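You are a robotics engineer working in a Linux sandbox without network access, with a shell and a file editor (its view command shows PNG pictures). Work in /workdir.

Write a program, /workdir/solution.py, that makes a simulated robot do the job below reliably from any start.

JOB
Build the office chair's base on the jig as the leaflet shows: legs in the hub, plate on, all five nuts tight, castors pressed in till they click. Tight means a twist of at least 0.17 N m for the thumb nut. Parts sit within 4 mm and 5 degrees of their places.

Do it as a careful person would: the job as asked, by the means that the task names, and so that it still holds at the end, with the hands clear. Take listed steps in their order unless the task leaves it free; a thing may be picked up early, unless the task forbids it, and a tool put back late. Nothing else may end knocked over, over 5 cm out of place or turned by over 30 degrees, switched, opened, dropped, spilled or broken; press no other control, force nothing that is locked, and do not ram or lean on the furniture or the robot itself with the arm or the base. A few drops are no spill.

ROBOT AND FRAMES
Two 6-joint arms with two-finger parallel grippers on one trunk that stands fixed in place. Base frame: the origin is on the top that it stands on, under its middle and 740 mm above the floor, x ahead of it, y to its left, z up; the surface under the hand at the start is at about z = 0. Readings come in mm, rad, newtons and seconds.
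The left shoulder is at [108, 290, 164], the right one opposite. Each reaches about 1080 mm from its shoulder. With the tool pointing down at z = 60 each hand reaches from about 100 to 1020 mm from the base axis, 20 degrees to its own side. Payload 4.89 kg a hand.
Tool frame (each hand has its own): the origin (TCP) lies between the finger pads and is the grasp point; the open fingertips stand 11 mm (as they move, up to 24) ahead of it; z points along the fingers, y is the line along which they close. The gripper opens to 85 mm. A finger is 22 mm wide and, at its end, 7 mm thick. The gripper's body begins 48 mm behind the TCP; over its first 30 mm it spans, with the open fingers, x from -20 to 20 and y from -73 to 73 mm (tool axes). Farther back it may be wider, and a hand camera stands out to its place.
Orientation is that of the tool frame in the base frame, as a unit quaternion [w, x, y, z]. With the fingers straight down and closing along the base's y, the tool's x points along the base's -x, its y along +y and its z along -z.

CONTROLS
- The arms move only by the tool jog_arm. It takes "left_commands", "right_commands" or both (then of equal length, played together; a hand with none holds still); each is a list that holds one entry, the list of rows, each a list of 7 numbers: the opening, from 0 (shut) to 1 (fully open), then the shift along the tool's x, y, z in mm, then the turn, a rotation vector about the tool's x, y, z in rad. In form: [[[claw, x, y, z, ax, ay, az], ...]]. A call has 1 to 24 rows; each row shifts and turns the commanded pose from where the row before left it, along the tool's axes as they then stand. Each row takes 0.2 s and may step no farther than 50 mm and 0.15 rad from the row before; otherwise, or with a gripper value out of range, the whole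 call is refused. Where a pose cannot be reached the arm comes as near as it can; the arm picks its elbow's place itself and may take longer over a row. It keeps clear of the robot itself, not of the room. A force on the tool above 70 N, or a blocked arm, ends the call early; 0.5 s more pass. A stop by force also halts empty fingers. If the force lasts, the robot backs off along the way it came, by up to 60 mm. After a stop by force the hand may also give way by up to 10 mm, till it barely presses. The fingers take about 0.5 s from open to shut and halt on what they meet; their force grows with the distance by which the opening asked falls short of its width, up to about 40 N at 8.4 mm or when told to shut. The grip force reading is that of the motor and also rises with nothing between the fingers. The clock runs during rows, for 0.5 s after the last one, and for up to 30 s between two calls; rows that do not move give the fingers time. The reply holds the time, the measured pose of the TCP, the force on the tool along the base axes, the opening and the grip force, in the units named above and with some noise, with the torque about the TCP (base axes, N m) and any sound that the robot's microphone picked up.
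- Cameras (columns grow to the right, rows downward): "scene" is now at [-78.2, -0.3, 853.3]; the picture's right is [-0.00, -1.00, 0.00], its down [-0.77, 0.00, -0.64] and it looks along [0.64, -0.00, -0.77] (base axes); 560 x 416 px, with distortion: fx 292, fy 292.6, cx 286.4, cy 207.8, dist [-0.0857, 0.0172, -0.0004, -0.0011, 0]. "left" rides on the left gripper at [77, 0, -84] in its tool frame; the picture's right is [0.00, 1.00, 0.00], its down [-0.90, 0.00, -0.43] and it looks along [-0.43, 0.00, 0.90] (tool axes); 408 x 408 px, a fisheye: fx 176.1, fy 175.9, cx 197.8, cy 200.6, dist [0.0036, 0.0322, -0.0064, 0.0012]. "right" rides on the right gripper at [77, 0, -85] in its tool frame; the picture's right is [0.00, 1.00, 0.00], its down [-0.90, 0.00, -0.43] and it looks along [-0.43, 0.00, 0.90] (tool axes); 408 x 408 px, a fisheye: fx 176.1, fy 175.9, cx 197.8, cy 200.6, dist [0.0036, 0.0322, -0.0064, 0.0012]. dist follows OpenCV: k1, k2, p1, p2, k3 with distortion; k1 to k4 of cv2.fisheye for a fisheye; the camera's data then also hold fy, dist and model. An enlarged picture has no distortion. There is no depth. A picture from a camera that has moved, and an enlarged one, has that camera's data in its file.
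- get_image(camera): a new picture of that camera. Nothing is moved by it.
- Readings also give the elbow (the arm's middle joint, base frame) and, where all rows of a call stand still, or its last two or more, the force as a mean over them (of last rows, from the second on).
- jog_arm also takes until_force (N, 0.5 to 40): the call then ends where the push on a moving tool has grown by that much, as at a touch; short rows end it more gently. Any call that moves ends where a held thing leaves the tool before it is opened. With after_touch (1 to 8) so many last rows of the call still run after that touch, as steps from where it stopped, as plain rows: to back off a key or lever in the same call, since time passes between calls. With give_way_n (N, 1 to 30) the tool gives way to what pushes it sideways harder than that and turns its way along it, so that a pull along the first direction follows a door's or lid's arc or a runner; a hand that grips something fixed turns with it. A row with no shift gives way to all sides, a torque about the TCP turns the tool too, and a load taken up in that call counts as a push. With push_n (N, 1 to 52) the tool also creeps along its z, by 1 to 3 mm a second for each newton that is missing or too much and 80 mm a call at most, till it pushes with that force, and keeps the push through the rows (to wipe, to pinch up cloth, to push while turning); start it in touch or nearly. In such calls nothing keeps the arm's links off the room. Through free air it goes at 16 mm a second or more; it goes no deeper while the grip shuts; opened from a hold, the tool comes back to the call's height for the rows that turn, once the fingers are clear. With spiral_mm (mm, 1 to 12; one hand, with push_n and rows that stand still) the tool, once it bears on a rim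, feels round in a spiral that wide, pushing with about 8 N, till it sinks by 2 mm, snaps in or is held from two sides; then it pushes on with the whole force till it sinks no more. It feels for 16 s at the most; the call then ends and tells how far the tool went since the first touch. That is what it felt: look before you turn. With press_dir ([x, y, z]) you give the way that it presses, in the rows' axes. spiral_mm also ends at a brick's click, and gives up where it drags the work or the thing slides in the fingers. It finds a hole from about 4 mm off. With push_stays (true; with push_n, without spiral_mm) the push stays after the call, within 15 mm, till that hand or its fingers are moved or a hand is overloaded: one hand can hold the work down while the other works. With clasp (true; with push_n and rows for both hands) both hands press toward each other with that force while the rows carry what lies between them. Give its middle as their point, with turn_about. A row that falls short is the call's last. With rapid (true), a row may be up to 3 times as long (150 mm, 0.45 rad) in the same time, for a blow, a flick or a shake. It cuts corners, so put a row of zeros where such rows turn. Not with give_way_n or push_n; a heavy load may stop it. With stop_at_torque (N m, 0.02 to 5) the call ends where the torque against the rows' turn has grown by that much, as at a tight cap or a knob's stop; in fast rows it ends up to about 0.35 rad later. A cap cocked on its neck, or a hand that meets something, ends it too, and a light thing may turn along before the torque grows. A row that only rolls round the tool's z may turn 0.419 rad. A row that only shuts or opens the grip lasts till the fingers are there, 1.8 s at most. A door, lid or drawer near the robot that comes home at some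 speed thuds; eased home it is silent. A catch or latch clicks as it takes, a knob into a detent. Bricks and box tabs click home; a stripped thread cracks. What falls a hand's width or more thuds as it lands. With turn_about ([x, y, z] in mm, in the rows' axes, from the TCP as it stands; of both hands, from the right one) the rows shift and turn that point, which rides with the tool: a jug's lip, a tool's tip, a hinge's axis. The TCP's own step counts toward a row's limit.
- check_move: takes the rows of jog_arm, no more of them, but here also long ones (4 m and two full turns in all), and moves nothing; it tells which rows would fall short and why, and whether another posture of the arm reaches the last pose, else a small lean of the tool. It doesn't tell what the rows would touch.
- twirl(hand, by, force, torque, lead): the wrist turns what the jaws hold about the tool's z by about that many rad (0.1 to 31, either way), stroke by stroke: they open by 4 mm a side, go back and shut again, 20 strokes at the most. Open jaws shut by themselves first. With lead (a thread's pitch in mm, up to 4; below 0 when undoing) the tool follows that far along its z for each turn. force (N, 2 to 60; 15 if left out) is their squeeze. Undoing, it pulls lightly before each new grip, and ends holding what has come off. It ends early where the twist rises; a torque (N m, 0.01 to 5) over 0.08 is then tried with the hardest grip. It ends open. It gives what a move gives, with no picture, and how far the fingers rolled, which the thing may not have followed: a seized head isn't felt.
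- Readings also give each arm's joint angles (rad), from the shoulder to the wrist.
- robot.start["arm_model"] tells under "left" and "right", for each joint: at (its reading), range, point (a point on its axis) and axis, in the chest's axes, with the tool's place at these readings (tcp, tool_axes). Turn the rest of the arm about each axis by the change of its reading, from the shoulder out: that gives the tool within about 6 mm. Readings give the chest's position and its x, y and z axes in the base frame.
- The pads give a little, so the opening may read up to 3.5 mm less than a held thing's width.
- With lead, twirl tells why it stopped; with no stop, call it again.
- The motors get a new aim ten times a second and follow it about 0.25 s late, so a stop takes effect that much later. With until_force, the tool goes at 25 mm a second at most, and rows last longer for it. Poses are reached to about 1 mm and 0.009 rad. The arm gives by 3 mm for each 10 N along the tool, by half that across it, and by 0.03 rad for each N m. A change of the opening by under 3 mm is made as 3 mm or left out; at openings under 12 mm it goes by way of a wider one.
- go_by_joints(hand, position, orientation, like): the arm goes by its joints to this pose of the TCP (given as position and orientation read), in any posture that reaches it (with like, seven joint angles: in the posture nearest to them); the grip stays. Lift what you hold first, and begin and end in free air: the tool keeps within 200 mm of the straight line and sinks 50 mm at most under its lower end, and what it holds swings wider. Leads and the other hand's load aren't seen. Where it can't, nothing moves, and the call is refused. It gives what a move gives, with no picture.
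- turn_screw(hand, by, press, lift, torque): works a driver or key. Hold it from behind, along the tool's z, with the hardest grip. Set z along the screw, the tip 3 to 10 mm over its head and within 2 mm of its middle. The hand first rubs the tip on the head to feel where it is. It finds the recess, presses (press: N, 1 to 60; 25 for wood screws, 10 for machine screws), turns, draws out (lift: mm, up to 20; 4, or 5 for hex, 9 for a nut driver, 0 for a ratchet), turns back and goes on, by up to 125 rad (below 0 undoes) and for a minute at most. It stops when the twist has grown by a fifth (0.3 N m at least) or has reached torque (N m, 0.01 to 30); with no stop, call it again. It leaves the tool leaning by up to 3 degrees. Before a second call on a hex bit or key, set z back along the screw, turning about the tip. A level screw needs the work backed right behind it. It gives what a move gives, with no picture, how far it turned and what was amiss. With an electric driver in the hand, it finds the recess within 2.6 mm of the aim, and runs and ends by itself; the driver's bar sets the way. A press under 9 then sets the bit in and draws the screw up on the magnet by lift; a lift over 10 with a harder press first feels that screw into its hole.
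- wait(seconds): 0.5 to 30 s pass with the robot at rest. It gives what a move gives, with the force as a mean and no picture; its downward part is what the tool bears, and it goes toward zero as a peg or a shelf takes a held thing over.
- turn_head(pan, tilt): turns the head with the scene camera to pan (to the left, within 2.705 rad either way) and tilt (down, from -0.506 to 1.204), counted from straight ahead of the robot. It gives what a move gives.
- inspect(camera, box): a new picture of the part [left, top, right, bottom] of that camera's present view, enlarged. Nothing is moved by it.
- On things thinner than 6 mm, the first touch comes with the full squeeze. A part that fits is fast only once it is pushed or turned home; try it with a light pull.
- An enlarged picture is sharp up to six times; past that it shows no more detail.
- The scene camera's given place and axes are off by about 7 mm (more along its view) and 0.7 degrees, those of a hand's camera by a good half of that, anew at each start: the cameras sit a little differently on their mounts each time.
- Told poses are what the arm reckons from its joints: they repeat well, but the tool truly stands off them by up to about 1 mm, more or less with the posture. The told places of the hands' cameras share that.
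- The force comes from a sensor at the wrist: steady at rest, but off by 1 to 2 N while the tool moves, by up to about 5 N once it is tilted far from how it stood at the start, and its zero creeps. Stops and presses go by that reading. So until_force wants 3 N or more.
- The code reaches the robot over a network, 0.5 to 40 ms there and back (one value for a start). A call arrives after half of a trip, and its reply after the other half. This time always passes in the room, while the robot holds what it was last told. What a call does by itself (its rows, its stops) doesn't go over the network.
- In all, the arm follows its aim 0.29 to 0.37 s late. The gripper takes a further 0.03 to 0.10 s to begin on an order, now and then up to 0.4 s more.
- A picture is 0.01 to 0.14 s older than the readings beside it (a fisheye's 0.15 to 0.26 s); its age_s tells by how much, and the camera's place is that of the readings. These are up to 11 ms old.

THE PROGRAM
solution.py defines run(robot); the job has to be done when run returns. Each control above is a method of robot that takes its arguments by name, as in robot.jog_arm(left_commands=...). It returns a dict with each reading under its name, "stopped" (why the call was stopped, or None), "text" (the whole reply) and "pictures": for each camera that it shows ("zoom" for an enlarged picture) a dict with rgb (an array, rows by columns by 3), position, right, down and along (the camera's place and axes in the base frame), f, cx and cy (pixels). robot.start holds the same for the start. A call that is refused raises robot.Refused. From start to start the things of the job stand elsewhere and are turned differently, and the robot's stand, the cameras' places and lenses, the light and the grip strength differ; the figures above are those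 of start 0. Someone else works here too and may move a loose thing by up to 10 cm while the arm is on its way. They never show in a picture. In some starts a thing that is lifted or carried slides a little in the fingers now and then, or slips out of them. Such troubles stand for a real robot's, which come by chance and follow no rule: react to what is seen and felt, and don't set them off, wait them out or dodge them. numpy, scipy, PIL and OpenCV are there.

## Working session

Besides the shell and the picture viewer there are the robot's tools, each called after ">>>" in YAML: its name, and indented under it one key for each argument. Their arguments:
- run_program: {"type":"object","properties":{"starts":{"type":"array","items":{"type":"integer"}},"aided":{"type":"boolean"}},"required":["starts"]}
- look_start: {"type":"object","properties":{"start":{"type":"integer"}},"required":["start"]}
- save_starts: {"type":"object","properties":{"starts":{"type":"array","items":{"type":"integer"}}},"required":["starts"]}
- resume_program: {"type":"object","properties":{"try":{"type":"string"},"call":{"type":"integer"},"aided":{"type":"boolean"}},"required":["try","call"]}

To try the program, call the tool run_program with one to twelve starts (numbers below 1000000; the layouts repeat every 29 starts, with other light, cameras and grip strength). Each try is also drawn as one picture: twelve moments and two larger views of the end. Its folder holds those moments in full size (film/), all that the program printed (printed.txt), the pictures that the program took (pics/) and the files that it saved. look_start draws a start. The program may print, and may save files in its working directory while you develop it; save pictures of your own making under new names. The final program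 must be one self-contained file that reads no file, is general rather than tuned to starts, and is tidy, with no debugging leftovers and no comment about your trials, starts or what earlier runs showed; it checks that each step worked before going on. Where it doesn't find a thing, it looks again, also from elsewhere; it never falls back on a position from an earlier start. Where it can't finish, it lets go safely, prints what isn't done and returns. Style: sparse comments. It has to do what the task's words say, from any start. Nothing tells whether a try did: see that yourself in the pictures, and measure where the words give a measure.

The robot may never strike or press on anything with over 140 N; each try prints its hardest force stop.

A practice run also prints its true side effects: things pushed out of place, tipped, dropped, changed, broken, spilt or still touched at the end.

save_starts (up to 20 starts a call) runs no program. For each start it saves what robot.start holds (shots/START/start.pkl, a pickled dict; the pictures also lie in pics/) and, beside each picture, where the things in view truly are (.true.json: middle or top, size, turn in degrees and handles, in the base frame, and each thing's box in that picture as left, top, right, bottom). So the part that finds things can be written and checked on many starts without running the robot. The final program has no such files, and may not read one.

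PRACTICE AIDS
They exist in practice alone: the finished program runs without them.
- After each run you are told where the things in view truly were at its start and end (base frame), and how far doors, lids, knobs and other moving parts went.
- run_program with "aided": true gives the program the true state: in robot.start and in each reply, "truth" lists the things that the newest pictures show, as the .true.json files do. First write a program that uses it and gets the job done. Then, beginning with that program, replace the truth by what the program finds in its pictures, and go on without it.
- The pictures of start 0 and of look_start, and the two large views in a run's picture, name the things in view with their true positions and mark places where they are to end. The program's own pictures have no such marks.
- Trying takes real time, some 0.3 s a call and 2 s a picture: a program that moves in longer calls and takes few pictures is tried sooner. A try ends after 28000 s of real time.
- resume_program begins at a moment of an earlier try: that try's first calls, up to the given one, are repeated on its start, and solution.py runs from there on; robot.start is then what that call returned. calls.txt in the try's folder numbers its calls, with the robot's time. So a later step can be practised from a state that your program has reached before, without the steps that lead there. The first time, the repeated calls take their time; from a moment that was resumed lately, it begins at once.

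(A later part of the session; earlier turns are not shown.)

```bash
cd /workdir/dev; cat src/f_bench.py src/g_grasps.py
```

```text
# ---------------------------------------------------------------- finding things

def resting(shape, up):
    """The pose in which a shape lies on the plane z = 0 with this side up, its centre over the origin."""
    pose = frame((0, 0, 0), Rotation.align_vectors([[0, 0, 1]], [up])[0].as_matrix())
    x, y, _ = carry(pose, shape.centre)
    return shift(-x, -y, -carry(pose, shape.corners)[:, 2].min()) @ pose


def about(point, *turns):
    return [shift(*point) @ pose @ shift(*np.negative(point)) for pose in itertools.chain(*turns)]


@dataclass(eq=False)
class Kind:
    """How a kind of part is looked for."""
    name: str
    shape: Shape
    count: int
    colour: str
    area: float
    bridge: int
    ups: list
    headings: range
    lookalikes: list
    span: float
    step: float
    distance: float


LEGS = Kind("leg", LEG, count=5, colour="dark", area=3500, bridge=4, span=48, step=6, distance=260,
            ups=[(-0.168, 0, 0.986), (0.04, 1, 0), (0.04, -1, 0), (0.09, 0, -1)], headings=range(0, 360, 4),
            lookalikes=[shift(x) for x in range(-36, 37, 3)])
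PLATES = Kind("clamp plate", PLATE, count=1, colour="brass", area=3500, bridge=4, span=40, step=4, distance=220,
              ups=[(0, 0, 1)], headings=range(0, 72, 6), lookalikes=[turn("z", angle) for angle in range(-36, 36)])
NUTS = Kind("thumb nut", NUT, count=5, colour="red", area=120, bridge=1, span=12, step=1.5, distance=170,
            ups=[(0, 0, 1), (0, 0, -1), (1, 0, 0)], headings=range(0, 360, 15),
            lookalikes=[turn("z", angle) for angle in range(-20, 25, 5)])
CASTORS = Kind("castor", CASTOR, count=5, colour="dark", area=900, bridge=7, span=28, step=4, distance=200,
               ups=[(0, 1, 0), (0, -1, 0), *circle((0, 0, 0), "y", 1, np.arange(0, 360, 30))[1]], headings=range(0, 360, 15),
               lookalikes=about(AXLE, (turn("y", angle) @ turn("z", flip) for angle in range(0, 360, 4) for flip in (0, 180))))
KINDS = {kind.shape: kind for kind in (LEGS, PLATES, NUTS, CASTORS)}
TABLE = np.array([(-470, 290), (-620, 645)])
CELL = 2.5
SURE = 0.48


class Bench:
    """The robot's latest readings, and where everything is."""

    def __init__(self, robot):
        self.robot, self.reading, self.heard = robot, robot.start, ""
        self.lenses = robot.start["pictures"]
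        self.arms = self.left, self.right = Arm(self, "left"), Arm(self, "right")
        self.room, self.jig, self.hub, self.leaflet = (Thing(shape, np.eye(4)) for shape in (ROOM, JIG, HUB, LEAFLET))
        self.things = [self.room, self.jig, self.hub, self.leaflet, Thing(MAST, np.eye(4))]

    def call(self, control, **arguments):
        reply = getattr(self.robot, control)(**arguments)
        self.reading = {**self.reading, **reply}
        self.heard += str(reply.get("heard", ""))
        return reply

    def body(self):
        return np.vstack([arm.body() for arm in self.arms])

    def loose(self, kind=None):
        return [thing for thing in self.things if thing.loose and (kind is None or thing.shape is kind.shape)]

    def missing(self, kind):
        return kind.count - sum(thing.shape is kind.shape for thing in self.things)

    def around(self, thing=None):
        """What may hide the thing."""
        return [other for other in self.things if other is not thing and other.shape not in (ROOM, MAST)]

    def set_hub(self, pose):
        self.hub.pose = shift(*pose[:2, 3], HUB_TOP) @ turn("z", heading(pose))
        self.jig.pose = self.room.pose = self.hub.pose @ shift(z=-HUB_TOP)

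    def find_jig(self):
        pictures = [Picture(data, np.eye(4), self.body()) for data in self.lenses.values()]
        for _ in range(3):
            guesses = search(JIG, [shift(690) @ turn("z", angle) for angle in range(-32, 33, 8)], pictures, 240, 12, count=6)
            guesses = [fit(JIG, pose, pictures, (20, 20, 0.1, 0.1, 0.1, 8), (20, 12, 8)).pose @ shift(z=HUB_TOP) for pose in guesses]
            found = [fit(HUB, pose, [picture], (15, 15, 0.1, 0.1, 0.1, 3), (16, 10, 6)) for pose in guesses for picture in pictures]
            pose, share, _ = likeliest(found)
            if share > 0.55:
                self.set_hub(pose)
                return self.find_leaflet(pictures)
            pictures = [Picture(self.call("inspect", camera="scene", box=[110, 60, 450, 320])["pictures"]["zoom"], np.eye(4), self.body())]
            pictures += [arm.picture() for arm in self.arms]
        raise Trouble("the jig was not found")

    def find_leaflet(self, pictures):
        poses = [self.jig.pose @ shift(-260) @ turn("z", angle) for angle in range(-24, 25, 3)]
        pose = search(LEAFLET, poses, pictures, 200, 10)[0]
        self.leaflet.pose = fit(LEAFLET, pose, pictures, (10, 10, 0.1, 0.1, 0.1, 2), (14, 10, 7)).pose

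    def calibrate(self, arm):
        """Finds how the hand's camera sits on its mount, from views of the hub from all round."""
        top, pictures = self.hub.pose[:3, 3], []
        views = [(0, 0, roll, aside) for roll, aside in ((0, 0), (100, 50), (170, -40), (-100, 50), (0, -70), (0, 70))]
        views += [(side, 30, 0, 0) for side in (90, 180, 270)]
        poses = np.array([shift(*top) @ turn("z", side) @ turn("y", tilt) @ turn("z", roll - side) @ DOWN @ shift(-77, aside, -135)
                          for side, tilt, roll, aside in views])
        poses = poses[arm.clearance(poses, 85, self.things) > 12]
        if len(poses) < 4:
            raise Trouble(f"the {arm.side} camera cannot be brought over the hub")
        arm.claw = 1.0
        for pose in poses[np.argsort(arm.solve(poses)[0][:, 5])]:
            arm.travel(pose)
            pictures.append(arm.picture(self.hub.pose[:3, 3], 100))
            if len(pictures) == 1:
                guess = search(HUB, [self.hub.pose @ turn("z", angle) for angle in (-6, -3, 0, 3, 6)], pictures, 30, 3)[0]
                self.set_hub(fit(HUB, guess, pictures, (5, 5, 2, 0.1, 0.1, 3)).pose)
        pose, share, _ = fit(HUB, self.hub.pose, pictures, (8, 8, 0.3, 0.05, 0.05, 2), (9, 6, 4, 2.5, 1.5, 0.8, 0.8),
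                          pivot=self.hub.pose, mount_slack=(4, 4, 4, 0.5, 0.5, 0.5))
        if share < 0.4:
            raise Trouble(f"the {arm.side} camera does not show the hub clearly")
        arm.mount = pictures[0].mount
        self.set_hub(pose)

    def ground(self, points):
        """The height of what is fixed under each point."""
        heights = np.arange(0.0, 100)
        columns = np.c_[np.repeat(points[:, :2], len(heights), axis=0), np.tile(heights, len(points)), np.zeros(len(heights) * len(points))]
        inside = gap(columns, [thing for thing in self.things if not thing.loose and thing.shape is not LEAFLET], 1.0) <= 0
        return (inside.reshape(len(points), -1) * heights).max(1)

    def recognise(self, kind, point, pictures, scenery):
        """The best fit of this kind of part near a point, in any way that it can lie."""
        grounds = self.ground(np.vstack([point, circle(point, "z", 0.7 * kind.shape.radius, np.arange(0, 360, 60))[0]]))
        rests = [resting(kind.shape, up) for up in kind.ups]
        poses = [shift(*point[:2], height) @ turn("z", angle) @ rest for height in np.unique(6 * np.round(grounds / 6))
                 for rest in rests for angle in kind.headings]
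        slack = (5, 5, 5, 5, 5, 10) if len(pictures) > 1 else (5, 5, 0.04 * kind.shape.radius, 4, 4, 10)
        found = [fit(kind.shape, pose, pictures, slack, kind.step * np.array([1.5, 1, 0.5, 0.25]), scenery)
                 for pose in search(kind.shape, poses, pictures, kind.span, kind.step, scenery, count=6)]
        best = likeliest(found).pose
        found += [fit(kind.shape, pose, pictures, slack, (2.5, 1.5, 1), scenery)
                  for pose in search(kind.shape, best @ np.array(kind.lookalikes), pictures, 1.5, 1.5, scenery)]
        return likeliest(found)

    def patches(self, picture):
        """A map of the table from one picture: its cells' places, which are in view, and their colours."""
        cells = box(*(np.arange(*ends, CELL) for ends in TABLE), [18]).reshape(len(np.arange(*TABLE[0], CELL)), -1, 3)
        cells = carry(self.jig.pose, cells)
        seen = unit(picture.eye - cells)[..., 2] > 0.55
        seen[seen] = picture.shows(cells[seen], [self.leaflet], skin=-12)
        seen = cv2.erode(seen.astype(np.uint8), np.ones((9, 9))) > 0
        image = sample(picture.smooth(1)[0], picture.project(cells)) ** 2 + 0.01
        bare = seen & (norm(cells[..., :2] - self.hub.pose[:2, 3], axis=2) > 270)
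        red, green, blue = np.moveaxis(image / np.median(image[bare if bare.sum() > 500 else ...].reshape(-1, 3), axis=0), -1, 0)
        colours = {"red": red > 1.55 * green, "brass": (green > 1.5 * blue) & (red < 1.5 * green) & (green < 1.15),
                   "dark": (green < 0.66) & (red < 1.25 * green) & (blue > 0.75 * green)}
        return cells, seen, {kind: seen & (cv2.morphologyEx((colours[kind.colour] & seen).astype(np.uint8), cv2.MORPH_CLOSE,
                                                            np.ones((kind.bridge,) * 2)) > 0) for kind in KINDS.values()}

    def survey(self, arm):
        """Brings the loose things up to date with what the hand's camera sees from where it is."""
        picture = arm.picture()
        cells, seen, colours = self.patches(picture)
        for thing in self.loose():
            near = seen & (norm(cells - thing.centre, axis=2) < 2 * thing.shape.radius)
            near[near] = thing.hides(cells[near], picture.eye, 1.5)
            near[near] = picture.shows(cells[near], self.around(thing))
            kind = KINDS[thing.shape]
            if thing is not arm.load and near.sum() * CELL ** 2 > kind.area and colours[kind][near].mean() < 0.5:
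                if fit(thing.shape, thing.pose, [picture], (2, 2, 1, 1, 1, 2), (4, 3), self.around(thing)).share < SURE:
                    self.things.remove(thing)
        for kind in KINDS.values():
            tried = []
            while self.missing(kind) and len(tried) < 6:
                point = self.blob(kind, picture, cells, colours[kind], tried)
                if point is None:
                    break
                pose, share, _ = self.recognise(kind, point, [arm.picture(point, kind.shape.radius + kind.span)], self.around())
                thing = Thing(kind.shape, pose, loose=True)
                if share > SURE and all(norm(thing.centre - other.centre) > 18 for other in self.around()):
                    self.things.append(thing)
                else:
                    tried.append(point)

    def blob(self, kind, picture, cells, mask, tried):
        """The middle of a patch of this kind's colour that nothing known accounts for."""
        mask = mask.copy()
        for thing in self.around():
            if thing.shape is HUB or thing.shape in KINDS and KINDS[thing.shape].colour == kind.colour:
                mask[mask] = ~thing.hides(cells[mask], picture.eye, -6)
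        for point in tried:
            mask &= norm(cells - point, axis=2) > 0.8 * kind.span
        mask = cv2.morphologyEx(mask.astype(np.uint8), cv2.MORPH_OPEN, np.ones((3, 3) if kind is NUTS else (5, 5)))
        count, labels, stats, _ = cv2.connectedComponentsWithStats(mask)
        if count == 1 or stats[1:, cv2.CC_STAT_AREA].max() * CELL ** 2 < kind.area:
            return None
        patch = cells[labels == 1 + np.argmax(stats[1:, cv2.CC_STAT_AREA])]
        point = patch[np.argmax(norm(patch - patch.mean(0), axis=1))]
        for reach in (1.8, 1.1, 0.9):
            point = patch[norm(patch - point, axis=1) < reach * kind.shape.radius].mean(0)
        return point


# ---------------------------------------------------------------- grasps and plans

PLAY = 12.0
BACK = 50.0
REGRASP_COST = 6.0


@dataclass(eq=False)
class Grasp:
    pose: np.ndarray
    width: float
    cost: float


def pinches(contact, width, reach, tilt, cost=0.0, turned_cost=0.0):
    """The two grasps, half a turn apart, that close along the y of contact with the fingertips reach beyond it."""
    pose = contact @ turn("y", tilt) @ shift(z=reach - fingertip(width))
    return [Grasp(pose, width, cost), Grasp(pose @ turn("z", 180), width, cost + turned_cost)]


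def leg_grasps():
    for x, z, width, cost in ((112, -11, 47.3, 0), (135, -8, 45.4, 1), (158, -5, 43.4, 3)):
        for tilt in range(-50, 60, 10):
            yield from pinches(shift(x, 0, z) @ DOWN, width, 10, tilt, cost + abs(tilt) / 25, turned_cost=2)


def plate_grasps():
    for angle, tilt in itertools.product(range(0, 180, 18), range(-48, 60, 12)):
        reach = (5.7 - 11 * np.sin(np.radians(abs(tilt)))) / np.cos(np.radians(tilt))
        yield from pinches(turn("z", angle) @ shift(z=10) @ DOWN, 55, reach, tilt, abs(tilt) / 12)


def nut_grasps():
    for angle, tilt in itertools.product(np.arange(0, 180, 22.5), (0, -20, 20, -40, 40, -55, 55, -90, 90, -130, 130, 180)):
        cost = 0.5 * (tilt != 0) + 0.5 * (angle % 45 == 0)
        yield from pinches(turn("z", angle) @ shift(z=15) @ DOWN, 24, 8 if tilt == 0 else 3, tilt, cost)


def castor_grasps():
    for tilt in range(-180, 180, 15):
        yield from pinches(shift(12, 0, 35) @ DOWN, 48, 14, tilt)
        yield from pinches(shift(20, 0, 29) @ turn("z", 90) @ DOWN, 57, 12, tilt, 1)
        for slope in (35, 55, 80):
            yield from pinches(shift(*AXLE) @ turn("y", slope) @ turn("z", 90) @ DOWN, 53.5, 12, tilt, 2.5)


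def fitting(shape, grasps):
    """Those grasps in which the opened hand keeps clear of the part itself."""
    part = [Thing(shape, np.eye(4))]
    return [grasp for grasp in grasps if all(
        gap(placed(grasp.pose @ shift(z=-back), hand_balls(grasp.width + PLAY)), part).min() > 0.9 for back in (0, 12, 25))]


GRASPS = {shape: fitting(shape, grasps()) for shape, grasps in (
    (LEG, leg_grasps), (PLATE, plate_grasps), (NUT, nut_grasps), (CASTOR, castor_grasps))}
Place = namedtuple("Place", "pose base cost", defaults=(None, 0.0))
Move = namedtuple("Move", "cost arm grasp place")


def awkwardness(arm, poses, grasps, things):
    """For each pose of a part and each grasp, the cost of taking it from there or of putting it there."""
    tools = np.array(poses)[:, None] @ np.array([grasp.pose for grasp in grasps]).reshape(-1, 4, 4)
    slant = 180 - lean(tools)
    gaps = np.where(slant < 78, 8.0, -np.inf)
    widths = np.broadcast_to([grasp.width for grasp in grasps], gaps.shape)
    roll = np.zeros(gaps.shape)
    for back, up in ((0, 0), (BACK, 0), (0, BACK), (BACK / 2, 0), (0, BACK / 2)):
        for width in np.unique(widths):
            chosen = (widths == width) & (gaps > 0.5)
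            if chosen.any():
                moved = shift(z=up) @ tools[chosen] @ shift(z=-back)
                gaps[chosen] = np.minimum(gaps[chosen], arm.clearance(moved, width + PLAY, things, most=8.0))
                roll[chosen] = np.maximum(roll[chosen], abs(arm.solve(moved)[0][:, 5]))
    return np.where((gaps > 0.5) & (roll < 2.85), (slant / 40) ** 2 + 10 / gaps.clip(0.5) - 1.25 + (roll > 2.6), np.inf)


def plan(bench, thing, goals, stops, dislikes):
    """The first move of the cheapest way to one of the goals; the part may be set down and taken anew at the stops."""
    grasps, places = GRASPS[thing.shape], goals + stops
    others = [other for other in bench.things if other is not thing]
    own = np.array([[grasp.cost + dislikes[arm, grasp] for grasp in grasps] for arm in bench.arms])
    take = own + [awkwardness(arm, [thing.pose], grasps, others)[0] for arm in bench.arms]
    put = np.full((len(places), *take.shape), np.inf)
    for k, arm in enumerate(bench.arms):
        useful = np.flatnonzero((take[k] < np.inf) | bool(stops and take.min() < np.inf))
        put[:, k, useful] = awkwardness(arm, [place.pose for place in places], [grasps[g] for g in useful], others)
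    put += np.array([place.cost for place in places])[:, None, None]
    onward = np.r_[np.zeros(len(goals)), np.full(len(stops), np.inf)]
    for _ in range(3):
        in_hand = (put + onward[:, None, None]).min(0)
        onward[len(goals):] = (put[len(goals):] + own + in_hand).min((1, 2)) + REGRASP_COST
    costs = take + put + onward[:, None, None]
    p, k, g = np.unravel_index(np.argmin(costs), costs.shape)
    return Move(costs[p, k, g], bench.arms[k], grasps[g], places[p])
```

```bash
cd /workdir/dev; cat src/h_job.py hooks.py build.py lib.py; cat t11.py
```

```text
# ---------------------------------------------------------------- the job

class Job:
    def __init__(self, robot):
        self.bench = Bench(robot)

    def get_bearings(self):
        bench = self.bench
        bench.find_jig()
        pictures = []
        for arm, y in ((bench.right, -80), (bench.left, 80)):
            arm.regard(carry(bench.leaflet.pose, (50, y, 0)), 520)
            pictures.append(arm.picture())
        bench.find_leaflet(pictures)
        for arm, spots in ((bench.left, [(-200, 380), (100, 400)]), (bench.right, [(-30, -400)])):
            bench.calibrate(arm)
            for x, y in spots:
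                arm.regard(carry(bench.jig.pose, (x, y, 0)), 380)
                bench.survey(arm)

    def study(self, arm, thing):
        """Measures a loose thing from two sides; tells whether it is still there."""
        bench, kind = self.bench, KINDS[thing.shape]
        arm.regard(thing.centre, kind.distance)
        bench.survey(arm)
        if thing not in bench.things:
            return False
        pictures = [arm.picture(thing.centre, thing.shape.radius + 12)]
        arm.regard(thing.centre, kind.distance, 30, unlike=pictures[0].eye)
        pictures.append(arm.picture(thing.centre, thing.shape.radius + 12))
        thing.pose, share, _ = bench.recognise(kind, thing.centre, pictures, bench.around(thing))
        if share < SURE:
            bench.things.remove(thing)
        return share >= SURE

    def pick(self, arm, thing, grasp):
        bench = self.bench
        arm.claw = (grasp.width + PLAY) / 85
        arm.travel(thing.pose @ grasp.pose @ shift(z=-60))
        picture = arm.picture(thing.centre, thing.shape.radius + 8)
        along_sight = frame(thing.centre, Rotation.align_vectors([unit(thing.centre - picture.eye)], [[0, 0, 1]])[0].as_matrix())
        pose, share, _ = fit(thing.shape, thing.pose, [picture], (1.5, 1.5, 0.1, 0.3, 0.3, 1), (3, 1.5, 0.8), bench.around(thing), along_sight)
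        print("  last look", picture.n, untwist(inv(thing.pose) @ pose), share)
        if share < SURE:
            raise Trouble(f"the {KINDS[thing.shape].name} has moved")
        thing.pose = pose
        arm.line(pose @ grasp.pose @ shift(z=-35))
        if arm.line(pose @ grasp.pose, stride=5, rest=1, until_force=8):
            arm.line(arm.aim @ shift(z=-60))
            raise Trouble(f"the fingers met something by the {KINDS[thing.shape].name}")
        arm.grip(0)
        arm.load, arm.hold = thing, inv(grasp.pose)
        print("  gripped", arm.width, grasp.width, untwist(inv(pose @ grasp.pose) @ arm.pose))
        arm.line(shift(z=65) @ arm.aim, stride=14)

    def measure_hold(self, arm):
        thing = arm.load
        pose = arm.pose @ arm.hold
        picture = arm.picture(*((carry(pose, (70, 0, 0)), 60) if thing.shape is LEG else (carry(pose, thing.shape.centre), thing.shape.radius + 8)))
        found, share, _ = fit(thing.shape, pose, [picture], (2, 0.4, 2, 1.5, 4, 2), (5, 3, 1.5, 0.8), pivot=arm.pose)
        print("  in hand", picture.n, untwist(inv(arm.pose) @ found @ inv(arm.hold)) * [1, 1, 1, 57.3, 57.3, 57.3], share)
        return inv(arm.pose) @ found


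# ---- dev hooks
import pickle, time, base64, zlib
np.set_printoptions(precision=2, suppress=True, linewidth=200)
_call = Bench.call
NCALL = [0]
LOG = []
VERBOSE = [False]
def call(self, control, **a):
    r = _call(self, control, **a); NCALL[0] += 1
    if r.get('stopped') or VERBOSE[0] and control not in ('inspect', 'get_image'):
        side = 'left' if ('left_commands' in a or a.get('hand') == 'left') else 'right'
        extra = [l for l in r['text'].split('\n') if not l.startswith(('left_', 'right_', 'chest', 'head', 'time:', 'truth', 'left joints allow', 'right joints allow'))]
        print(f"  #{NCALL[0]} t={r['time']} {control} {({k: v for k, v in a.items() if 'commands' not in k})} p={r[side+'_position']} F={r[side+'_ft_force']} T={r[side+'_ft_torque']} w={r[side+'_gripper_width']} g={r[side+'_grasp_force']} {extra}")
    return r
Bench.call = call
_pic = Picture.__init__
def pinit(self, data, mount, balls):
    _pic(self, data, mount, balls); self.n = NCALL[0]
    d = dict(data); d['rgb'] = cv2.imencode('.png', d['rgb'])[1]
    pickle.dump((d, mount, balls), open(f'p{NCALL[0]:04d}.pkl', 'wb'))
Picture.__init__ = pinit
NAMES = {LEG: 'leg', PLATE: 'plate', NUT: 'nut', CASTOR: 'castor'}
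def show(T): return f"{T[:3,3]} ypr {Rotation.from_matrix(T[:3,:3]).as_euler('ZYX', degrees=True)}"
def checkpoint(b, name):
    st = dict(hub=b.hub.pose, leaflet=b.leaflet.pose, mounts=[a.mount for a in b.arms], n=NCALL[0], lenses={h: (b.lenses[h]['cx'], b.lenses[h]['cy'], b.lenses[h]['f']) for h in ('left', 'right')},
              things=[(NAMES[t.shape], t.pose, t.loose) for t in b.things if t.shape in NAMES],
              arms=[(a.claw, a.aim, None if a.load is None else [t for t in b.things if t.shape in NAMES].index(a.load), a.hold) for a in b.arms])
    pickle.dump(st, open(f'cp_{name}.pkl', 'wb')); print('CHECKPOINT', name, 'call', NCALL[0], 't', b.reading['time'])
def restore(b):
    st = pickle.loads(zlib.decompress(base64.b64decode(STATE))); NCALL[0] = st['n']
    b.set_hub(st['hub']); b.leaflet.pose = st['leaflet']
    ts = [Thing({v: k for k, v in NAMES.items()}[n], T, l) for n, T, l in st['things']]; b.things += ts
    b.lenses = {h: dict(cx=c[0], cy=c[1], f=c[2], rgb=range(408)) for h, c in st.get('lenses', dict(left=(200, 202, 176), right=(200, 202, 176))).items()}
    for a, m, (claw, aim, load, hold) in zip(b.arms, st['mounts'], st['arms']):
        a.mount, a.claw, a.aim, a.hold = m, claw, aim, hold; a.load = None if load is None else ts[load]
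def truth(b, name=None):
    return [t for t in b.reading.get('truth', []) if name is None or name in t['name']]
_rec = Bench.recognise
def rec(self, kind, point, pictures, scenery):
    t0 = time.time(); r = _rec(self, kind, point, pictures, scenery); pose, share, ev = r
    print('  recognise', kind.name, 'pic', [p.n for p in pictures], 'at', point, '->', carry(pose, kind.shape.centre), show(pose), round(share, 2), round(ev), f'{time.time()-t0:.1f}s'); return r
Bench.recognise = rec
import glob,sys,base64,zlib
src=''.join(open(f).read() for f in sorted(glob.glob('/workdir/dev/src/[a-z]_*.py')))
args=sys.argv[1:]
if args and args[0]!='final':
    src+=open('/workdir/dev/hooks.py').read()
    cp=[a for a in args if a.endswith('.pkl')]
    src+='\nSTATE = %r\n'%(base64.b64encode(zlib.compress(open(cp[0],'rb').read())) if cp else None)
    for a in args:
        if a.endswith('.py'): src+=open(a).read()
compile(src,'s','exec'); open('/workdir/solution.py','w').write(src); print(len(src.split('\n')),'lines')
import glob,pickle,sys,time,os
HERE=os.path.dirname(os.path.abspath(__file__))
exec(compile(''.join(open(f).read() for f in sorted(glob.glob(HERE+'/src/[a-z]_*.py'))),'allsrc','exec'))
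np.set_printoptions(precision=2,suppress=True,linewidth=190)
sys.path.insert(0,HERE+'/..')
def load(f): return pickle.load(open(f,'rb'))
def overlay(pic,items,sc=1.0,gam=0.7,crop=None):
    im=(255*(pic.data['rgb']/255.)**gam).astype('uint8'); im=cv2.resize(im,None,fx=sc,fy=sc,interpolation=cv2.INTER_CUBIC)
    for sh,T in items:
        for u,v in (pic.project(carry(T,pic.edges(sh,T,())[:,:3]))+.5)*sc-.5: cv2.circle(im,(int(round(u*8)),int(round(v*8))),6,(0,255,0),-1,cv2.LINE_AA,3)
    return im if crop is None else im[crop[1]:crop[3],crop[0]:crop[2]]
def sheet(ims,cols,out=HERE+'/../pics/m.png'):
    w=max(i.shape[1] for i in ims); h=max(i.shape[0] for i in ims); W=np.zeros((h*((len(ims)+cols-1)//cols),w*cols,3),'uint8')
    for k,i in enumerate(ims): W[k//cols*h:k//cols*h+i.shape[0],k%cols*w:k%cols*w+i.shape[1]]=i
    cv2.imwrite(out,W[...,::-1])
def told(s,h):
    q=s[h+'_orientation']; return frame(s[h+'_position'],Rotation.from_quat([*q[1:],q[0]]).as_matrix())
def jq(s,h): return np.delete(s[h+'_joint angles'],2)[None]
def robot_balls(s):
    out=[]
    for h in('left','right'):
        b=hand_balls(s[h+'_gripper_width']); out+=[Linkage(h).balls(jq(s,h))[0],np.c_[carry(told(s,h),b[:,:3]),b[:,3]]]
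    return np.vstack(out)
def true_things(n):
    import json; out={}
    for c in ('scene','left','right'):
        for t in json.load(open(f'{HERE}/../shots/{n}/pics/000_{c}.true.json'))['things']: out[(t['name'],tuple(t['centre']))]=t
    return [out[k] for k in sorted(out)]
def true_hub(n):
    L=[t['centre'] for t in true_things(n) if t['name']=='base leg']; return np.array([min(l[0] for l in L)+195,L[0][1]+401,62])
class FakeRobot:
    def __init__(s,n): s.start=load(f'{HERE}/../shots/{n}/start.pkl')
def getpic(run,n):
    d,m,b=load(glob.glob(f'{HERE}/../runs/{run:03d}_*/p{n:04d}.pkl')[0]); d['rgb']=cv2.imdecode(d['rgb'],1); return Picture(d,m,b)
SH={'leg':LEG,'plate':PLATE,'nut':NUT,'castor':CASTOR}
def bench_at(run,name,n=0):
    st=load(glob.glob(f'{HERE}/../runs/{run:03d}_*/cp_{name}.pkl')[0]); b=Bench(FakeRobot(n)); b.set_hub(st['hub']); b.leaflet.pose=st['leaflet']
    b.things+=[Thing(SH[k],T,l) for k,T,l in st['things']]; return b
def show(T): return f"{T[:3,3]} ypr {Rotation.from_matrix(T[:3,:3]).as_euler('ZYX', degrees=True)}"
def maskim(b,p):
    cells,seen,col=b.patches(p); im=255*(sample(p.data['rgb'],p.project(cells))/255)**.7*np.where(seen,1,.4)[...,None]
    for k,c in((NUTS,(255,0,255)),(PLATES,(255,255,0)),(CASTORS,(0,255,255))): im[col[k]]=im[col[k]]*.6+np.array(c)*.4
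    return im.astype('uint8')[::-1,::-1]
def true_bench(n):
    b=Bench(FakeRobot(n)); b.set_hub(shift(*true_hub(n))); b.leaflet.pose=load(HERE+'/leaflets.pkl')[n]
    for t in true_things(n):
        c=shift(*t['centre'])@turn('z',t['yaw'])
        if 'leg' in t['name']: sh,T=LEG,shift(t['centre'][0],t['centre'][1]-151,53.3)@turn('z',90)@turn('y',9.7)
        elif 'plate' in t['name']: sh,T=PLATE,c@turn('z',-18)@shift(z=-8.5)
        elif 'nut' in t['name']: sh,T=NUT,c@shift(z=-10.5)
        else: sh=CASTOR; T=c@(turn('x',90) if t['tilt']>60 else turn('y',t['tilt']))@shift(*-CASTOR.centre)
        b.things.append(Thing(sh,T,True))
    return b
def nm(t): return KINDS[t.shape].name if t.shape in KINDS else {ROOM:'room',JIG:'jig',HUB:'hub',LEAFLET:'leaflet',MAST:'mast'}[t.shape]
def why(arm,shape,poses,things,top=3):
    out=[]
    for P in poses:
      for g in GRASPS[shape]:
        T=P@g.pose
        if 180-lean(T)>78: continue
        M=np.array([shift(z=up)@T@shift(z=-back) for back,up in ((0,0),(BACK,0),(0,BACK),(BACK/2,0),(0,BACK/2))])
        q,ok=arm.solve(M)
        if not ok.all(): continue
        out.append((arm.clearance(M,g.width+PLAY,things,most=20.).min(),M,g,q))
    out.sort(key=lambda o:-o[0]); print('  ',arm.side,len(out),'reachable')
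    for c,M,g,q in out[:top]:
        res=[]
        for t in things:
            A=arm.balls(q); Hn=placed(M,hand_balls(g.width+PLAY))
            ga=gap(A.reshape(-1,4),[t]).reshape(A.shape[:2]); gh=gap(Hn.reshape(-1,4),[t]).reshape(Hn.shape[:2])
            if ga.min()<6: res.append((nm(t),'arm',round(ga.min()),tuple(map(int,np.unravel_index(ga.argmin(),ga.shape)))))
            if gh.min()<3: res.append((nm(t),'hand',round(gh.min()),tuple(map(int,np.unravel_index(gh.argmin(),gh.shape)))))
        print('     ',round(c,1),'w',g.width,'z',M[0][:3,2],'q',q[0],res)
exec(open('lib.py').read().replace('__file__','"lib.py"'))
from collections import Counter
print({KINDS[s].name:len(g) for s,g in GRASPS.items()})
def f(x): return '  - ' if x==np.inf else f'{x:4.1f}'
for n in map(int,sys.argv[1:]) if sys.argv[1:] else range(18):
    b=true_bench(n); H=b.hub.pose; fixed=b.things[:5]; t0=time.time()
    legs=[Thing(LEG,H@k) for k in FIFTHS]; pl=[Thing(PLATE,H)]
    def best(sh,goals,things):
        G=np.array([g.cost for g in GRASPS[sh]])
        return [f((awkwardness(a,goals,GRASPS[sh],things)+G).min()) for a in b.arms]
    line=f'{n:2} {true_hub(n)[:2]} far '+'/'.join(best(CASTOR,[H@SOCKET@turn('z',a) for a in range(0,360,15)],fixed+legs+pl))
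    rest=[t for t in b.things if t.shape is not LEG]+legs
    print(line,' pick',' '.join(KINDS[t.shape].name[:2]+best(t.shape,[t.pose],[o for o in rest if o is not t])[0] for t in sorted(b.loose(),key=lambda t:KINDS[t.shape].name) if t.shape is not LEG), 'legs',' '.join(best(LEG,[t.pose],[o for o in b.things if o is not t])[1] for t in b.loose(LEGS)), round(time.time()-t0))
```

```bash
cd /workdir/dev; cat e3.py e9.py e10.py e11.py e12.py | cut -c1-260; cat t12.py; ls ../runs; ls ../runs/*/cp_*
```

```text
def best_direct(b, arms, thing, goals, final=True, only=None):
    others = [t for t in b.things if t is not thing]; best = (np.inf,)
    for arm in arms:
        c0 = grasp_costs(arm, thing.shape, [thing.pose], b.things)[0]; c1 = grasp_costs(arm, thing.shape, goals, others)
        c = c0 + c1 + [g.cost if (g.final or not final) and (only is None or only(g)) else np.inf for g in GRASPS[thing.shape]]
        k, g = np.unravel_index(np.argmin(c), c.shape)
        if c[k, g] < best[0]: best = (c[k, g], arm, GRASPS[thing.shape][g], goals[k])
    print('plan', best[0], best[1].side, show(best[2].pose), 'goal', show(best[3])); return best[1:]
DEG = [1, 1, 1, 57.3, 57.3, 57.3]
def near(b, name, p): return [(t['centre'], t['yaw'], t['tilt']) for t in truth(b, name) if norm(np.array(t['centre'][:2]) - p[:2]) < 70]
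def settle(arm, goal):
    for i in range(4):
        arm.aim = arm.pose
        e = untwist(inv(goal) @ arm.pose) * DEG; print('    settle', e)
        if norm(e[:3]) < .3 and norm(e[3:]) < .15: break
        arm.line(goal, rest=2)
    arm.aim = arm.pose
def run(robot):
    j = Job(robot); b = j.bench; restore(b); arm = b.left
    arm.aim = arm.pose; top = arm.pose; t0 = time.time()
    for dx, dy in ((0, 0), (1, 0), (0, 1.5), (-2, 0), (0, -3)):
        arm.aim = arm.pose; arm.line(shift(dx, dy, 0) @ top, rest=1); arm.aim = arm.pose
        s = arm.line(shift(dx, dy, -8) @ top, stride=1, rest=0, until_force=3)
        arm.jog([], rest=3, push_n=6)
        print(dx, dy, 'at', arm.pose[:3, 3] - top[:3, 3], arm.read('ft_force'), near(b, 'nut', top[:3, 3]))
        if dx or dy:
            VERBOSE[0] = True
            arm.jog([], rest=3, push_n=6, spiral_mm=4)
            VERBOSE[0] = False
            print('   after spiral', arm.pose[:3, 3] - top[:3, 3], arm.read('ft_force'), near(b, 'nut', top[:3, 3]))
        arm.line(shift(z=8) @ arm.aim, stride=4)
        j.measure_hold(arm)
    print(time.time() - t0)
def run(robot):
    j = Job(robot); b = j.bench; restore(b); arm = b.left
    arm.aim = arm.pose; top = shift(z=-14) @ arm.pose; t0 = time.time()
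    down = [float(v) for v in top[:3, :3].T @ [0, 0, -1]]
    for dx, dy in ((0, 0), (2, 0), (0, -3), (-1, 1)):
        arm.aim = arm.pose; arm.line(shift(dx, dy, 0) @ top, rest=1); arm.aim = arm.pose
        s = arm.line(shift(dx, dy, -20) @ top, stride=1.5, rest=0, until_force=3)
        print(dx, dy, 'at', arm.pose[:3, 3] - top[:3, 3], arm.read('ft_force'), near(b, 'castor', top[:3, 3]))
        VERBOSE[0] = True
        arm.jog([], rest=3, push_n=12, spiral_mm=4, press_dir=down)
        VERBOSE[0] = False
        print('   after spiral', arm.pose[:3, 3] - top[:3, 3], arm.read('ft_force'), near(b, 'castor', top[:3, 3]))
        j.measure_hold(arm)
        if dx == -1: break
        arm.line(shift(z=30) @ arm.aim, stride=4)
    arm.grip(70); arm.line(arm.aim @ shift(z=-60)); arm.picture(); print(near(b, 'castor', top[:3, 3]))
    print(time.time() - t0)
def run(robot):
    j = Job(robot); b = j.bench; restore(b); arm = b.left
    arm.aim = top = arm.pose; t0 = time.time()
    down = [float(v) for v in top[:3, :3].T @ [0, 0, -1]]
    VERBOSE[0] = True
    for n in (16, 20, 24, 28, 32, 36, 40, 44):
        arm.jog([], rest=6, push_n=n, press_dir=down); print('   at', arm.pose[:3, 3] - top[:3, 3], near(b, 'castor', top[:3, 3]))
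        if 'snap' in b.reading['text'] or arm.pose[2, 3] < top[2, 3] - 8: break
    print({k: v for k, v in b.reading.items() if k not in ('pictures', 'truth', 'text', 'arm_model')})
    arm.jog([], rest=4, push_n=2, press_dir=down)
    j.measure_hold(arm)
    arm.grip(70); arm.line(arm.aim @ shift(z=-60)); arm.picture(); print(truth(b))
def run(robot):
    j = Job(robot); b = j.bench; restore(b); arm = b.left
    arm.aim = arm.pose; top = arm.pose; t0 = time.time(); VERBOSE[0] = True
    print(arm.joints)
    arm.line(shift(1.5, 0, 0) @ top, rest=1); arm.aim = arm.pose
    arm.line(shift(1.5, 0, -8) @ top, stride=1, rest=0, until_force=3)
    arm.jog([], rest=4, push_n=5)
    arm.jog([], rest=5, give_way_n=1)
    print(near(b, 'nut', top[:3, 3]))
    arm.grip(36); here = arm.pose
    arm.line(shift(z=20) @ here); b.call('wait', seconds=3); arm.picture(top[:3, 3] - (0, 0, 30), 30); print(near(b, 'nut', top[:3, 3]))
    arm.line(shift(0.7, 0.7, 0) @ here, stride=5, rest=1)
    r = b.call('twirl', hand='left', by=31, lead=1.0, torque=0.27); print(near(b, 'nut', top[:3, 3]), time.time() - t0)
    r = b.call('twirl', hand='left', by=31, lead=1.0, torque=0.27); print(near(b, 'nut', top[:3, 3]), time.time() - t0)
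    print({k: v for k, v in r.items() if k not in ('pictures', 'truth', 'text', 'arm_model')})
    arm.aim = arm.pose; arm.line(shift(z=60) @ arm.aim); arm.load = None
    b.things.pop([t.shape is NUT and t.centre[2] > 60 for t in b.things].index(True))
    arm.claw = 0
    P = b.leaflet.pose @ shift(-151, 150, 263)
    for a in (0, 180, 90, -90):
        T = P @ shift(25, 0, 12) @ turn('z', a) @ DOWN
        if arm.clearance(T[None], 0, b.things)[0] > 0: break
    print(a, arm.clearance(T[None], 0, b.things))
    arm.travel(shift(z=60) @ T); arm.picture(); print(truth(b, 'leaflet'))
    arm.line(T, rest=1)
    arm.line(shift(-30) @ T, stride=1, until_force=4); print(inv(b.leaflet.pose) @ arm.pose); arm.picture(); print(truth(b, 'leaflet'))
    arm.line(shift(20, 0, 60) @ T); arm.picture(); print(truth(b, 'leaflet'))
exec(open('lib.py').read().replace('__file__','"lib.py"'))
for n in (1,3,4,7,8,9,13,14):
    b=true_bench(n); H=b.hub.pose; fixed=b.things[:5]; legs=[Thing(LEG,H@k) for k in FIFTHS]
    rest=[t for t in b.things if t.shape is not LEG]+legs
    print(n,H[:2,3],'leaflet',show(b.leaflet.pose))
    for t in b.loose():
        others=[o for o in (b.things if t.shape is LEG else rest) if o is not t]
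        if min(awkwardness(a,[t.pose],GRASPS[t.shape],others).min() for a in b.arms)>6:
            print(' ',nm(t),t.centre,show(t.pose)); why(b.right if t.shape is LEG else b.left,t.shape,[t.pose],others,2)
    if n in (3,7):
        for a in b.arms: why(a,CASTOR,[H@SOCKET@turn('z',a) for a in range(0,360,15)],fixed+legs,2)
002_start1
004_start0
005_start0
006_start10
007_start10
008_start0
009_start0
010_start0
011_start0
012_start0
013_start0
014_start0
015_start0
016_start0
017_start0
018_start0
019_start0
020_start0
../runs/009_start0/cp_surveyed.pkl
../runs/010_start0/cp_surveyed.pkl
../runs/011_start0/cp_over3.pkl
../runs/011_start0/cp_over4.pkl
../runs/011_start0/cp_surveyed.pkl
../runs/011_start0/cp_two.pkl
../runs/012_start0/cp_done.pkl
../runs/012_start0/cp_in.pkl
../runs/012_start0/cp_over.pkl
../runs/013_start0/cp_gripped.pkl
../runs/013_start0/cp_pressed.pkl
../runs/014_start0/cp_done.pkl
../runs/014_start0/cp_in.pkl
../runs/014_start0/cp_over.pkl
../runs/015_start0/cp_done.pkl
../runs/015_start0/cp_in.pkl
../runs/015_start0/cp_over.pkl
```

View /workdir/start0/pics/000_scene.png

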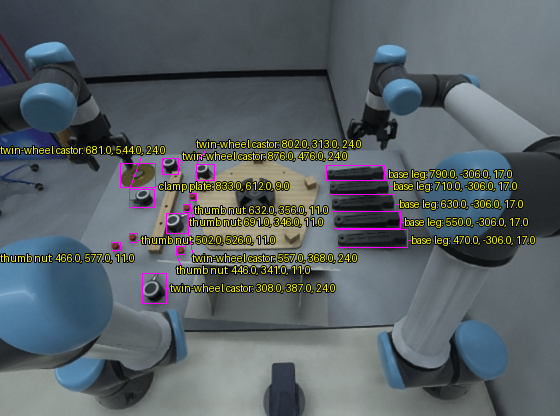

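```bash
cd /workdir/dev; cat e4.py e5.py e6.py e7.py e8.py | cut -c1-260; cat ../runs/020*/printed.txt | cut -c1-420 | head -30
```

```text
def run(robot):
    j = Job(robot); b = j.bench; restore(b); arm = b.left
    thing = min(b.loose(CASTORS), key=lambda t: norm(t.centre - (680, 543, 24)))
    print(j.study(arm, thing))
    seat = b.hub.pose @ FIFTHS[3] @ SOCKET
    arm, grasp, goal = best_direct(b, [arm], thing, [seat @ turn('z', a) for a in range(0, 360, 30)], False)
    VERBOSE[0] = True
    j.pick(arm, thing, grasp); j.measure_hold(arm); print(near(b, 'castor', arm.pose[:3, 3]))
    arm.travel(shift(z=40) @ goal @ inv(arm.hold))
    j.measure_hold(arm); print(near(b, 'castor', goal[:3, 3]), 'expected', carry(arm.pose @ arm.hold, CASTOR.centre)); checkpoint(b, 'over')
    arm.line(shift(z=26) @ goal @ inv(arm.hold), rest=1)
    for z in (22, 19, 16, 13, 10, 8, 6, 4, 2, 0):
        s = arm.line(shift(z=z) @ goal @ inv(arm.hold), stride=1.5, rest=2, until_force=5)
        print('   depth', untwist(inv(goal) @ arm.pose @ arm.hold) * DEG)
        if s: break
    checkpoint(b, 'in')
    for i in range(12):
        s = arm.line(shift(z=-2) @ arm.aim, rest=2); print('   depth', untwist(inv(goal) @ arm.pose @ arm.hold) * DEG)
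        if arm.read('ft_force')[2] > 45: break
    j.measure_hold(arm); print(near(b, 'castor', goal[:3, 3]))
    arm.line(shift(z=2) @ arm.pose, rest=2)
    arm.grip(grasp.width + PLAY); arm.load = None; thing.pose = goal
    arm.line(arm.aim @ shift(z=-60)); VERBOSE[0] = False
    j.study(arm, thing); print('castor now', show(inv(goal) @ thing.pose), near(b, 'castor', goal[:3, 3])); checkpoint(b, 'done')
def run(robot):
    j = Job(robot); b = j.bench; restore(b); arm = b.left
    seat = b.hub.pose @ FIFTHS[3] @ SOCKET
    goal = seat @ turn('z', -53.96 - heading(seat))
    thing = Thing(CASTOR, shift(z=10) @ goal, True); b.things.append(thing)
    print([ (NAMES[t.shape], t.centre) for t in b.things if t.shape is CASTOR])
    pics = [arm.picture(thing.centre, 60)]
    arm.regard(thing.centre, 200, 45, unlike=pics[0].eye); pics.append(arm.picture(thing.centre, 60))
    f = fit(CASTOR, thing.pose, pics, (3, 3, 4, 4, 4, 5), (6, 4, 2.5, 1.5, .8), b.around(thing)); print(show(inv(goal) @ f.pose), f.share, f.evidence)
    thing.pose = f.pose
    VERBOSE[0] = True
    best = None
    for g in pinches(shift(10, 0, 35) @ DOWN, 48, 14, 0):
        tool = shift(z=10) @ goal @ g.pose
        if arm.solve(tool[None])[1][0]: best = tool; hold = inv(g.pose)
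    arm.claw = 66 / 85
    arm.travel(best @ shift(z=-60))
    arm.line(best, stride=5, rest=1, until_force=8)
    arm.grip(0)
    checkpoint(b, 'gripped')
    for n in (15, 25, 32, 38, 44, 50):
        arm.jog([], rest=8, push_n=n); print('   depth', untwist(inv(goal) @ arm.pose @ hold) * DEG, near(b, 'castor', goal[:3, 3]))
    arm.picture(); print(near(b, 'castor', goal[:3, 3]))
    arm.jog([], rest=4, push_n=2)
    checkpoint(b, 'pressed')
    for a in (10, 20, 30):
        arm.line(goal @ turn('z', a) @ inv(goal) @ arm.pose if a == 10 else goal @ turn('z', 10) @ inv(goal) @ arm.aim, rest=2)
    arm.picture(); print(near(b, 'castor', goal[:3, 3]), near(b, 'leg', goal[:3, 3] + (90, 60, 0)))
    arm.line(shift(z=3) @ arm.aim, rest=2)
    arm.line(shift(z=-3) @ arm.aim, rest=2)
    arm.grip(66); arm.line(arm.aim @ shift(z=-60))
    arm.picture(); print(near(b, 'castor', goal[:3, 3]))
def run(robot):
    j = Job(robot); b = j.bench; restore(b); arm = b.left
    thing = b.loose(PLATES)[0]
    print(j.study(arm, thing))
    arm, grasp, goal = best_direct(b, [arm], thing, [b.hub.pose @ f for f in FIFTHS])
    VERBOSE[0] = True
    j.pick(arm, thing, grasp); j.measure_hold(arm); print(near(b, 'plate', arm.pose[:3, 3]))
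    arm.travel(shift(z=30) @ goal @ inv(arm.hold))
    arm.hold = j.measure_hold(arm); thing.pose = arm.pose @ arm.hold
    print(near(b, 'plate', goal[:3, 3]), 'expected', carry(arm.pose @ arm.hold, PLATE.centre))
    pic = arm.picture(b.hub.pose[:3, 3], 90)
    hub, share, _ = fit(HUB, b.hub.pose, [pic], (1.5, 1.5, .1, .05, .05, .3), (3, 1.5, .8), [thing], b.hub.pose); print('hub', pic.n, show(inv(b.hub.pose) @ hub), share)
    checkpoint(b, 'over')
    arm.line(shift(z=14) @ goal @ inv(arm.hold), rest=2)
    arm.picture(b.hub.pose[:3, 3], 90)
    for z in (11, 8, 5, 2, -1, -3):
        s = arm.line(shift(z=z) @ goal @ inv(arm.hold), stride=1.5, rest=2, until_force=5)
        print('   depth', untwist(inv(goal) @ arm.pose @ arm.hold) * DEG)
        if s: break
    arm.picture(b.hub.pose[:3, 3], 90)
    checkpoint(b, 'in')
    arm.jog([], rest=4, push_n=10, spiral_mm=3, press_dir=list(arm.pose[:3, :3].T @ [0, 0, -1]))
    print('   depth', untwist(inv(goal) @ arm.pose @ arm.hold) * DEG)
    arm.picture(b.hub.pose[:3, 3], 90); print(near(b, 'plate', goal[:3, 3]))
    arm.grip(grasp.width + PLAY); arm.load = None; thing.pose = goal; thing.loose = False
    arm.line(arm.aim @ shift(z=-60)); VERBOSE[0] = False
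    pic = arm.picture(b.hub.pose[:3, 3], 90); print(near(b, 'plate', goal[:3, 3]))
    f = fit(PLATE, goal, [pic], (2, 2, 4, 2, 2, 2)); print(show(inv(goal) @ f.pose), f.share)
    checkpoint(b, 'done')
def run(robot):
    j = Job(robot); b = j.bench; restore(b); arm = b.left
    thing = min(b.loose(NUTS), key=lambda t: norm(t.centre - (502, 526, 11)))
    print(j.study(arm, thing))
    seat = b.hub.pose @ FIFTHS[1] @ STUD @ shift(z=2)
    arm, grasp, goal = best_direct(b, [arm], thing, [seat @ turn('z', a) for a in range(0, 360, 15)])
    VERBOSE[0] = True
    j.pick(arm, thing, grasp); j.measure_hold(arm); print(near(b, 'nut', arm.pose[:3, 3]))
    arm.travel(shift(z=25) @ goal @ inv(arm.hold))
    h = j.measure_hold(arm); thing.pose = arm.pose @ arm.hold
    print(near(b, 'nut', goal[:3, 3]), 'expected', carry(arm.pose @ arm.hold, NUT.centre))
    pic = arm.picture(b.hub.pose[:3, 3], 90)
    plate = [t for t in b.things if t.shape is PLATE][0]
    f = fit(PLATE, plate.pose, [pic], (1.5, 1.5, .1, .05, .05, .3), (3, 1.5, .8), [thing], b.hub.pose); print('plate', pic.n, show(inv(plate.pose) @ f.pose), f.share)
    settle(arm, shift(z=13) @ goal @ inv(arm.hold))
    checkpoint(b, 'over')
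    arm.picture(goal[:3, 3], 30)
    for z in (9, 7, 5, 3, 1):
        s = arm.line(shift(z=z) @ goal @ inv(arm.hold), stride=1.5, rest=2, until_force=4)
        print('   depth', untwist(inv(goal) @ arm.pose @ arm.hold) * DEG)
        if s: break
    arm.picture(goal[:3, 3], 30); print(near(b, 'nut', goal[:3, 3]))
    checkpoint(b, 'in')
    for i in range(4):
        r = b.call('twirl', hand='left', by=20, lead=1.0, torque=0.25)
        print(r['text'][-700:] if i == 0 else '')
        print('   depth', untwist(inv(goal) @ arm.pose @ arm.hold) * DEG)
        arm.picture(goal[:3, 3], 30); print(near(b, 'nut', goal[:3, 3]))
        if r['stopped']: break
    checkpoint(b, 'done')
def run(robot):
    j = Job(robot); b = j.bench; restore(b); arm = b.left
    seat = b.hub.pose @ FIFTHS[3] @ SOCKET
    goal = seat @ turn('z', -53.96 - heading(seat))
    thing = Thing(CASTOR, shift(z=10) @ goal, True); b.things.append(thing)
    VERBOSE[0] = True
    for a in (90, -90):
        tool = goal @ shift(21, 0, 60 + 25) @ turn('z', a) @ DOWN
        q, ok = arm.solve(tool[None])
        if ok[0] and abs(q[0, 5]) < 2.7: best = tool
    arm.claw = 0
    arm.travel(shift(z=40) @ best)
    settle(arm, shift(z=18) @ best)
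    arm.line(shift(z=-5) @ best, stride=2, rest=1, until_force=8)
    print('   depth', untwist(inv(goal) @ arm.pose)[:3]); print(truth(b, 'castor')[:1])
    for n in (15, 25, 32, 38, 44, 48, 52):
        arm.jog([], rest=8, push_n=n); print('   depth', untwist(inv(goal) @ arm.pose)[:3], near(b, 'castor', goal[:3, 3]))
    arm.line(shift(z=60) @ arm.aim)
    arm.picture(); print(near(b, 'castor', goal[:3, 3]))
[ 0.22  0.47  1.61  2.08  1.57 -1.68]
  #160 t=276.0 jog_arm {} p=[649.3, 149.3, 108.8] F=[0.2, -0.2, 0.2] T=[0.03, 0.02, 0.01] w=24.4 g=39.7 []
  #161 t=277.7 jog_arm {'until_force': 3} p=[647.5, 149.5, 104.8] F=[-3.0, 0.4, 1.0] T=[0.02, 0.1, 0.0] w=24.4 g=39.3 ["stopped in row 6 (left hand): the force on the tool changed by as much as was asked; the commanded pose now lies on the row's line, as far along as the tool got"]
  #162 t=279.1 jog_arm {'push_n': 5} p=[647.5, 149.4, 104.8] F=[-4.5, 3.8, 3.8] T=[0.03, 0.07, -0.01] w=24.4 g=39.5 []
  #163 t=280.8 jog_arm {'give_way_n': 1} p=[647.5, 149.4, 104.8] F=[-4.5, 3.5, 3.5] T=[0.06, 0.08, -0.02] w=24.4 g=39.9 []
[([647.0, 149.0, 81.0], 162.0, 0)]
  #164 t=282.3 jog_arm {} p=[647.5, 149.5, 104.8] F=[0.6, -0.1, 0.1] T=[0.02, 0.07, 0.0] w=35.9 g=0.0 []
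  #165 t=283.4 jog_arm {} p=[648.5, 149.6, 123.3] F=[0.4, -0.5, -0.6] T=[0.07, 0.03, -0.02] w=35.9 g=0.0 []
  #166 t=286.9 wait {'seconds': 3} p=[406.4, -302.4, 388.0] F=[0.1, -0.3, 0.4] T=[0.04, 0.01, 0.0] w=85.3 g=0.0 []
[([647.0, 149.0, 81.0], 162.0, 0)]
  #168 t=288.8 jog_arm {} p=[649.4, 149.5, 103.6] F=[0.0, 0.0, 0.7] T=[0.01, 0.0, 0.01] w=35.9 g=0.1 []
  #169 t=350.2 twirl {'hand': 'left', 'by': 31, 'lead': 1.0, 'torque': 0.27} p=[647.3, 148.7, 101.9] F=[0.3, 0.1, 0.2] T=[-0.01, 0.02, 0.02] w=35.9 g=0.0 ['fingers rolled: 16.581', 'strokes: 6']
[([647.0, 149.0, 78.0], -69.0, 0)] 88.5023500919342
  #170 t=412.0 twirl {'hand': 'left', 'by': 31, 'lead': 1.0, 'torque': 0.27} p=[646.8, 148.7, 99.8] F=[0.5, 0.2, 0.0] T=[-0.03, 0.07, 0.01] w=35.9 g=0.1 ['fingers rolled: 15.882', 'strokes: 6']
[([647.0, 149.0, 76.0], 100.0, 0)] 168.00001978874207
{'stopped': None, 'time': 412.0, 'left_position': [646.8, 148.7, 99.8], 'left_orientation': [0.0, 0.995, 0.101, -0.005], 'left_ft_force': [0.5, 0.2, 0.0], 'left_mean force': [0.42, 0.08, -0.03], 'left_ft_torque': [-0.03, 0.07, 0.01], 'left_gripper_width': 35.9, 'left_grasp_force': 0.1, 'left_joint angles': [0.223, 0.48, 0.0, 1.62, 2.091, 1.567, -2.716], 'left_elbow': [250.0, 370.0, 541.1], 'right_position': [406.4, -
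  #171 t=413.5 jog_arm {} p=[646.3, 148.8, 159.5] F=[0.4, 0.0, -0.1] T=[-0.01, 0.06, -0.01] w=35.9 g=0.0 []
0 [6.66]
  #172 t=418.9 jog_arm {} p=[280.0, 221.7, 334.4] F=[0.5, -0.1, 0.1] T=[0.02, 0.06, -0.02] w=0.0 g=32.6 []
  #173 t=420.0 jog_arm {} p=[280.1, 221.7, 334.3] F=[0.6, 0.0, -0.1] T=[0.0, 0.08, -0.02] w=0.0 g=32.2 []
[]
  #175 t=421.5 jog_arm {} p=[280.3, 222.4, 274.4] F=[0.2, -0.2, 0.6] T=[0.02, 0.03, 0.01] w=0.0 g=32.0 []
  #176 t=427.0 jog_arm {'until_force': 4} p=[256.1, 221.8, 275.0] F=[1.5, -0.1, 1.0] T=[0.01, 0.08, 0.01] w=0.0 g=32.1 []
  #177 t=429.1 jog_arm {'until_force': 4} p=[249.2, 221.8, 274.9] F=[1.1, -0.1, 0.4] T=[0.03, 0.05, 0.03] w=0.0 g=32.1 []
[[  -1.      0.     -0.   -157.46]
 [   0.      1.     -0.    147.85]
 [   0.     -0.     -1.    274.32]
 [   0.      0.      0.      1.  ]]
[]
  #179 t=430.6 jog_arm {} p=[299.2, 221.7, 334.5] F=[0.0, 0.0, -0.1] T=[-0.01, -0.02, -0.02] w=0.0 g=32.1 []
```

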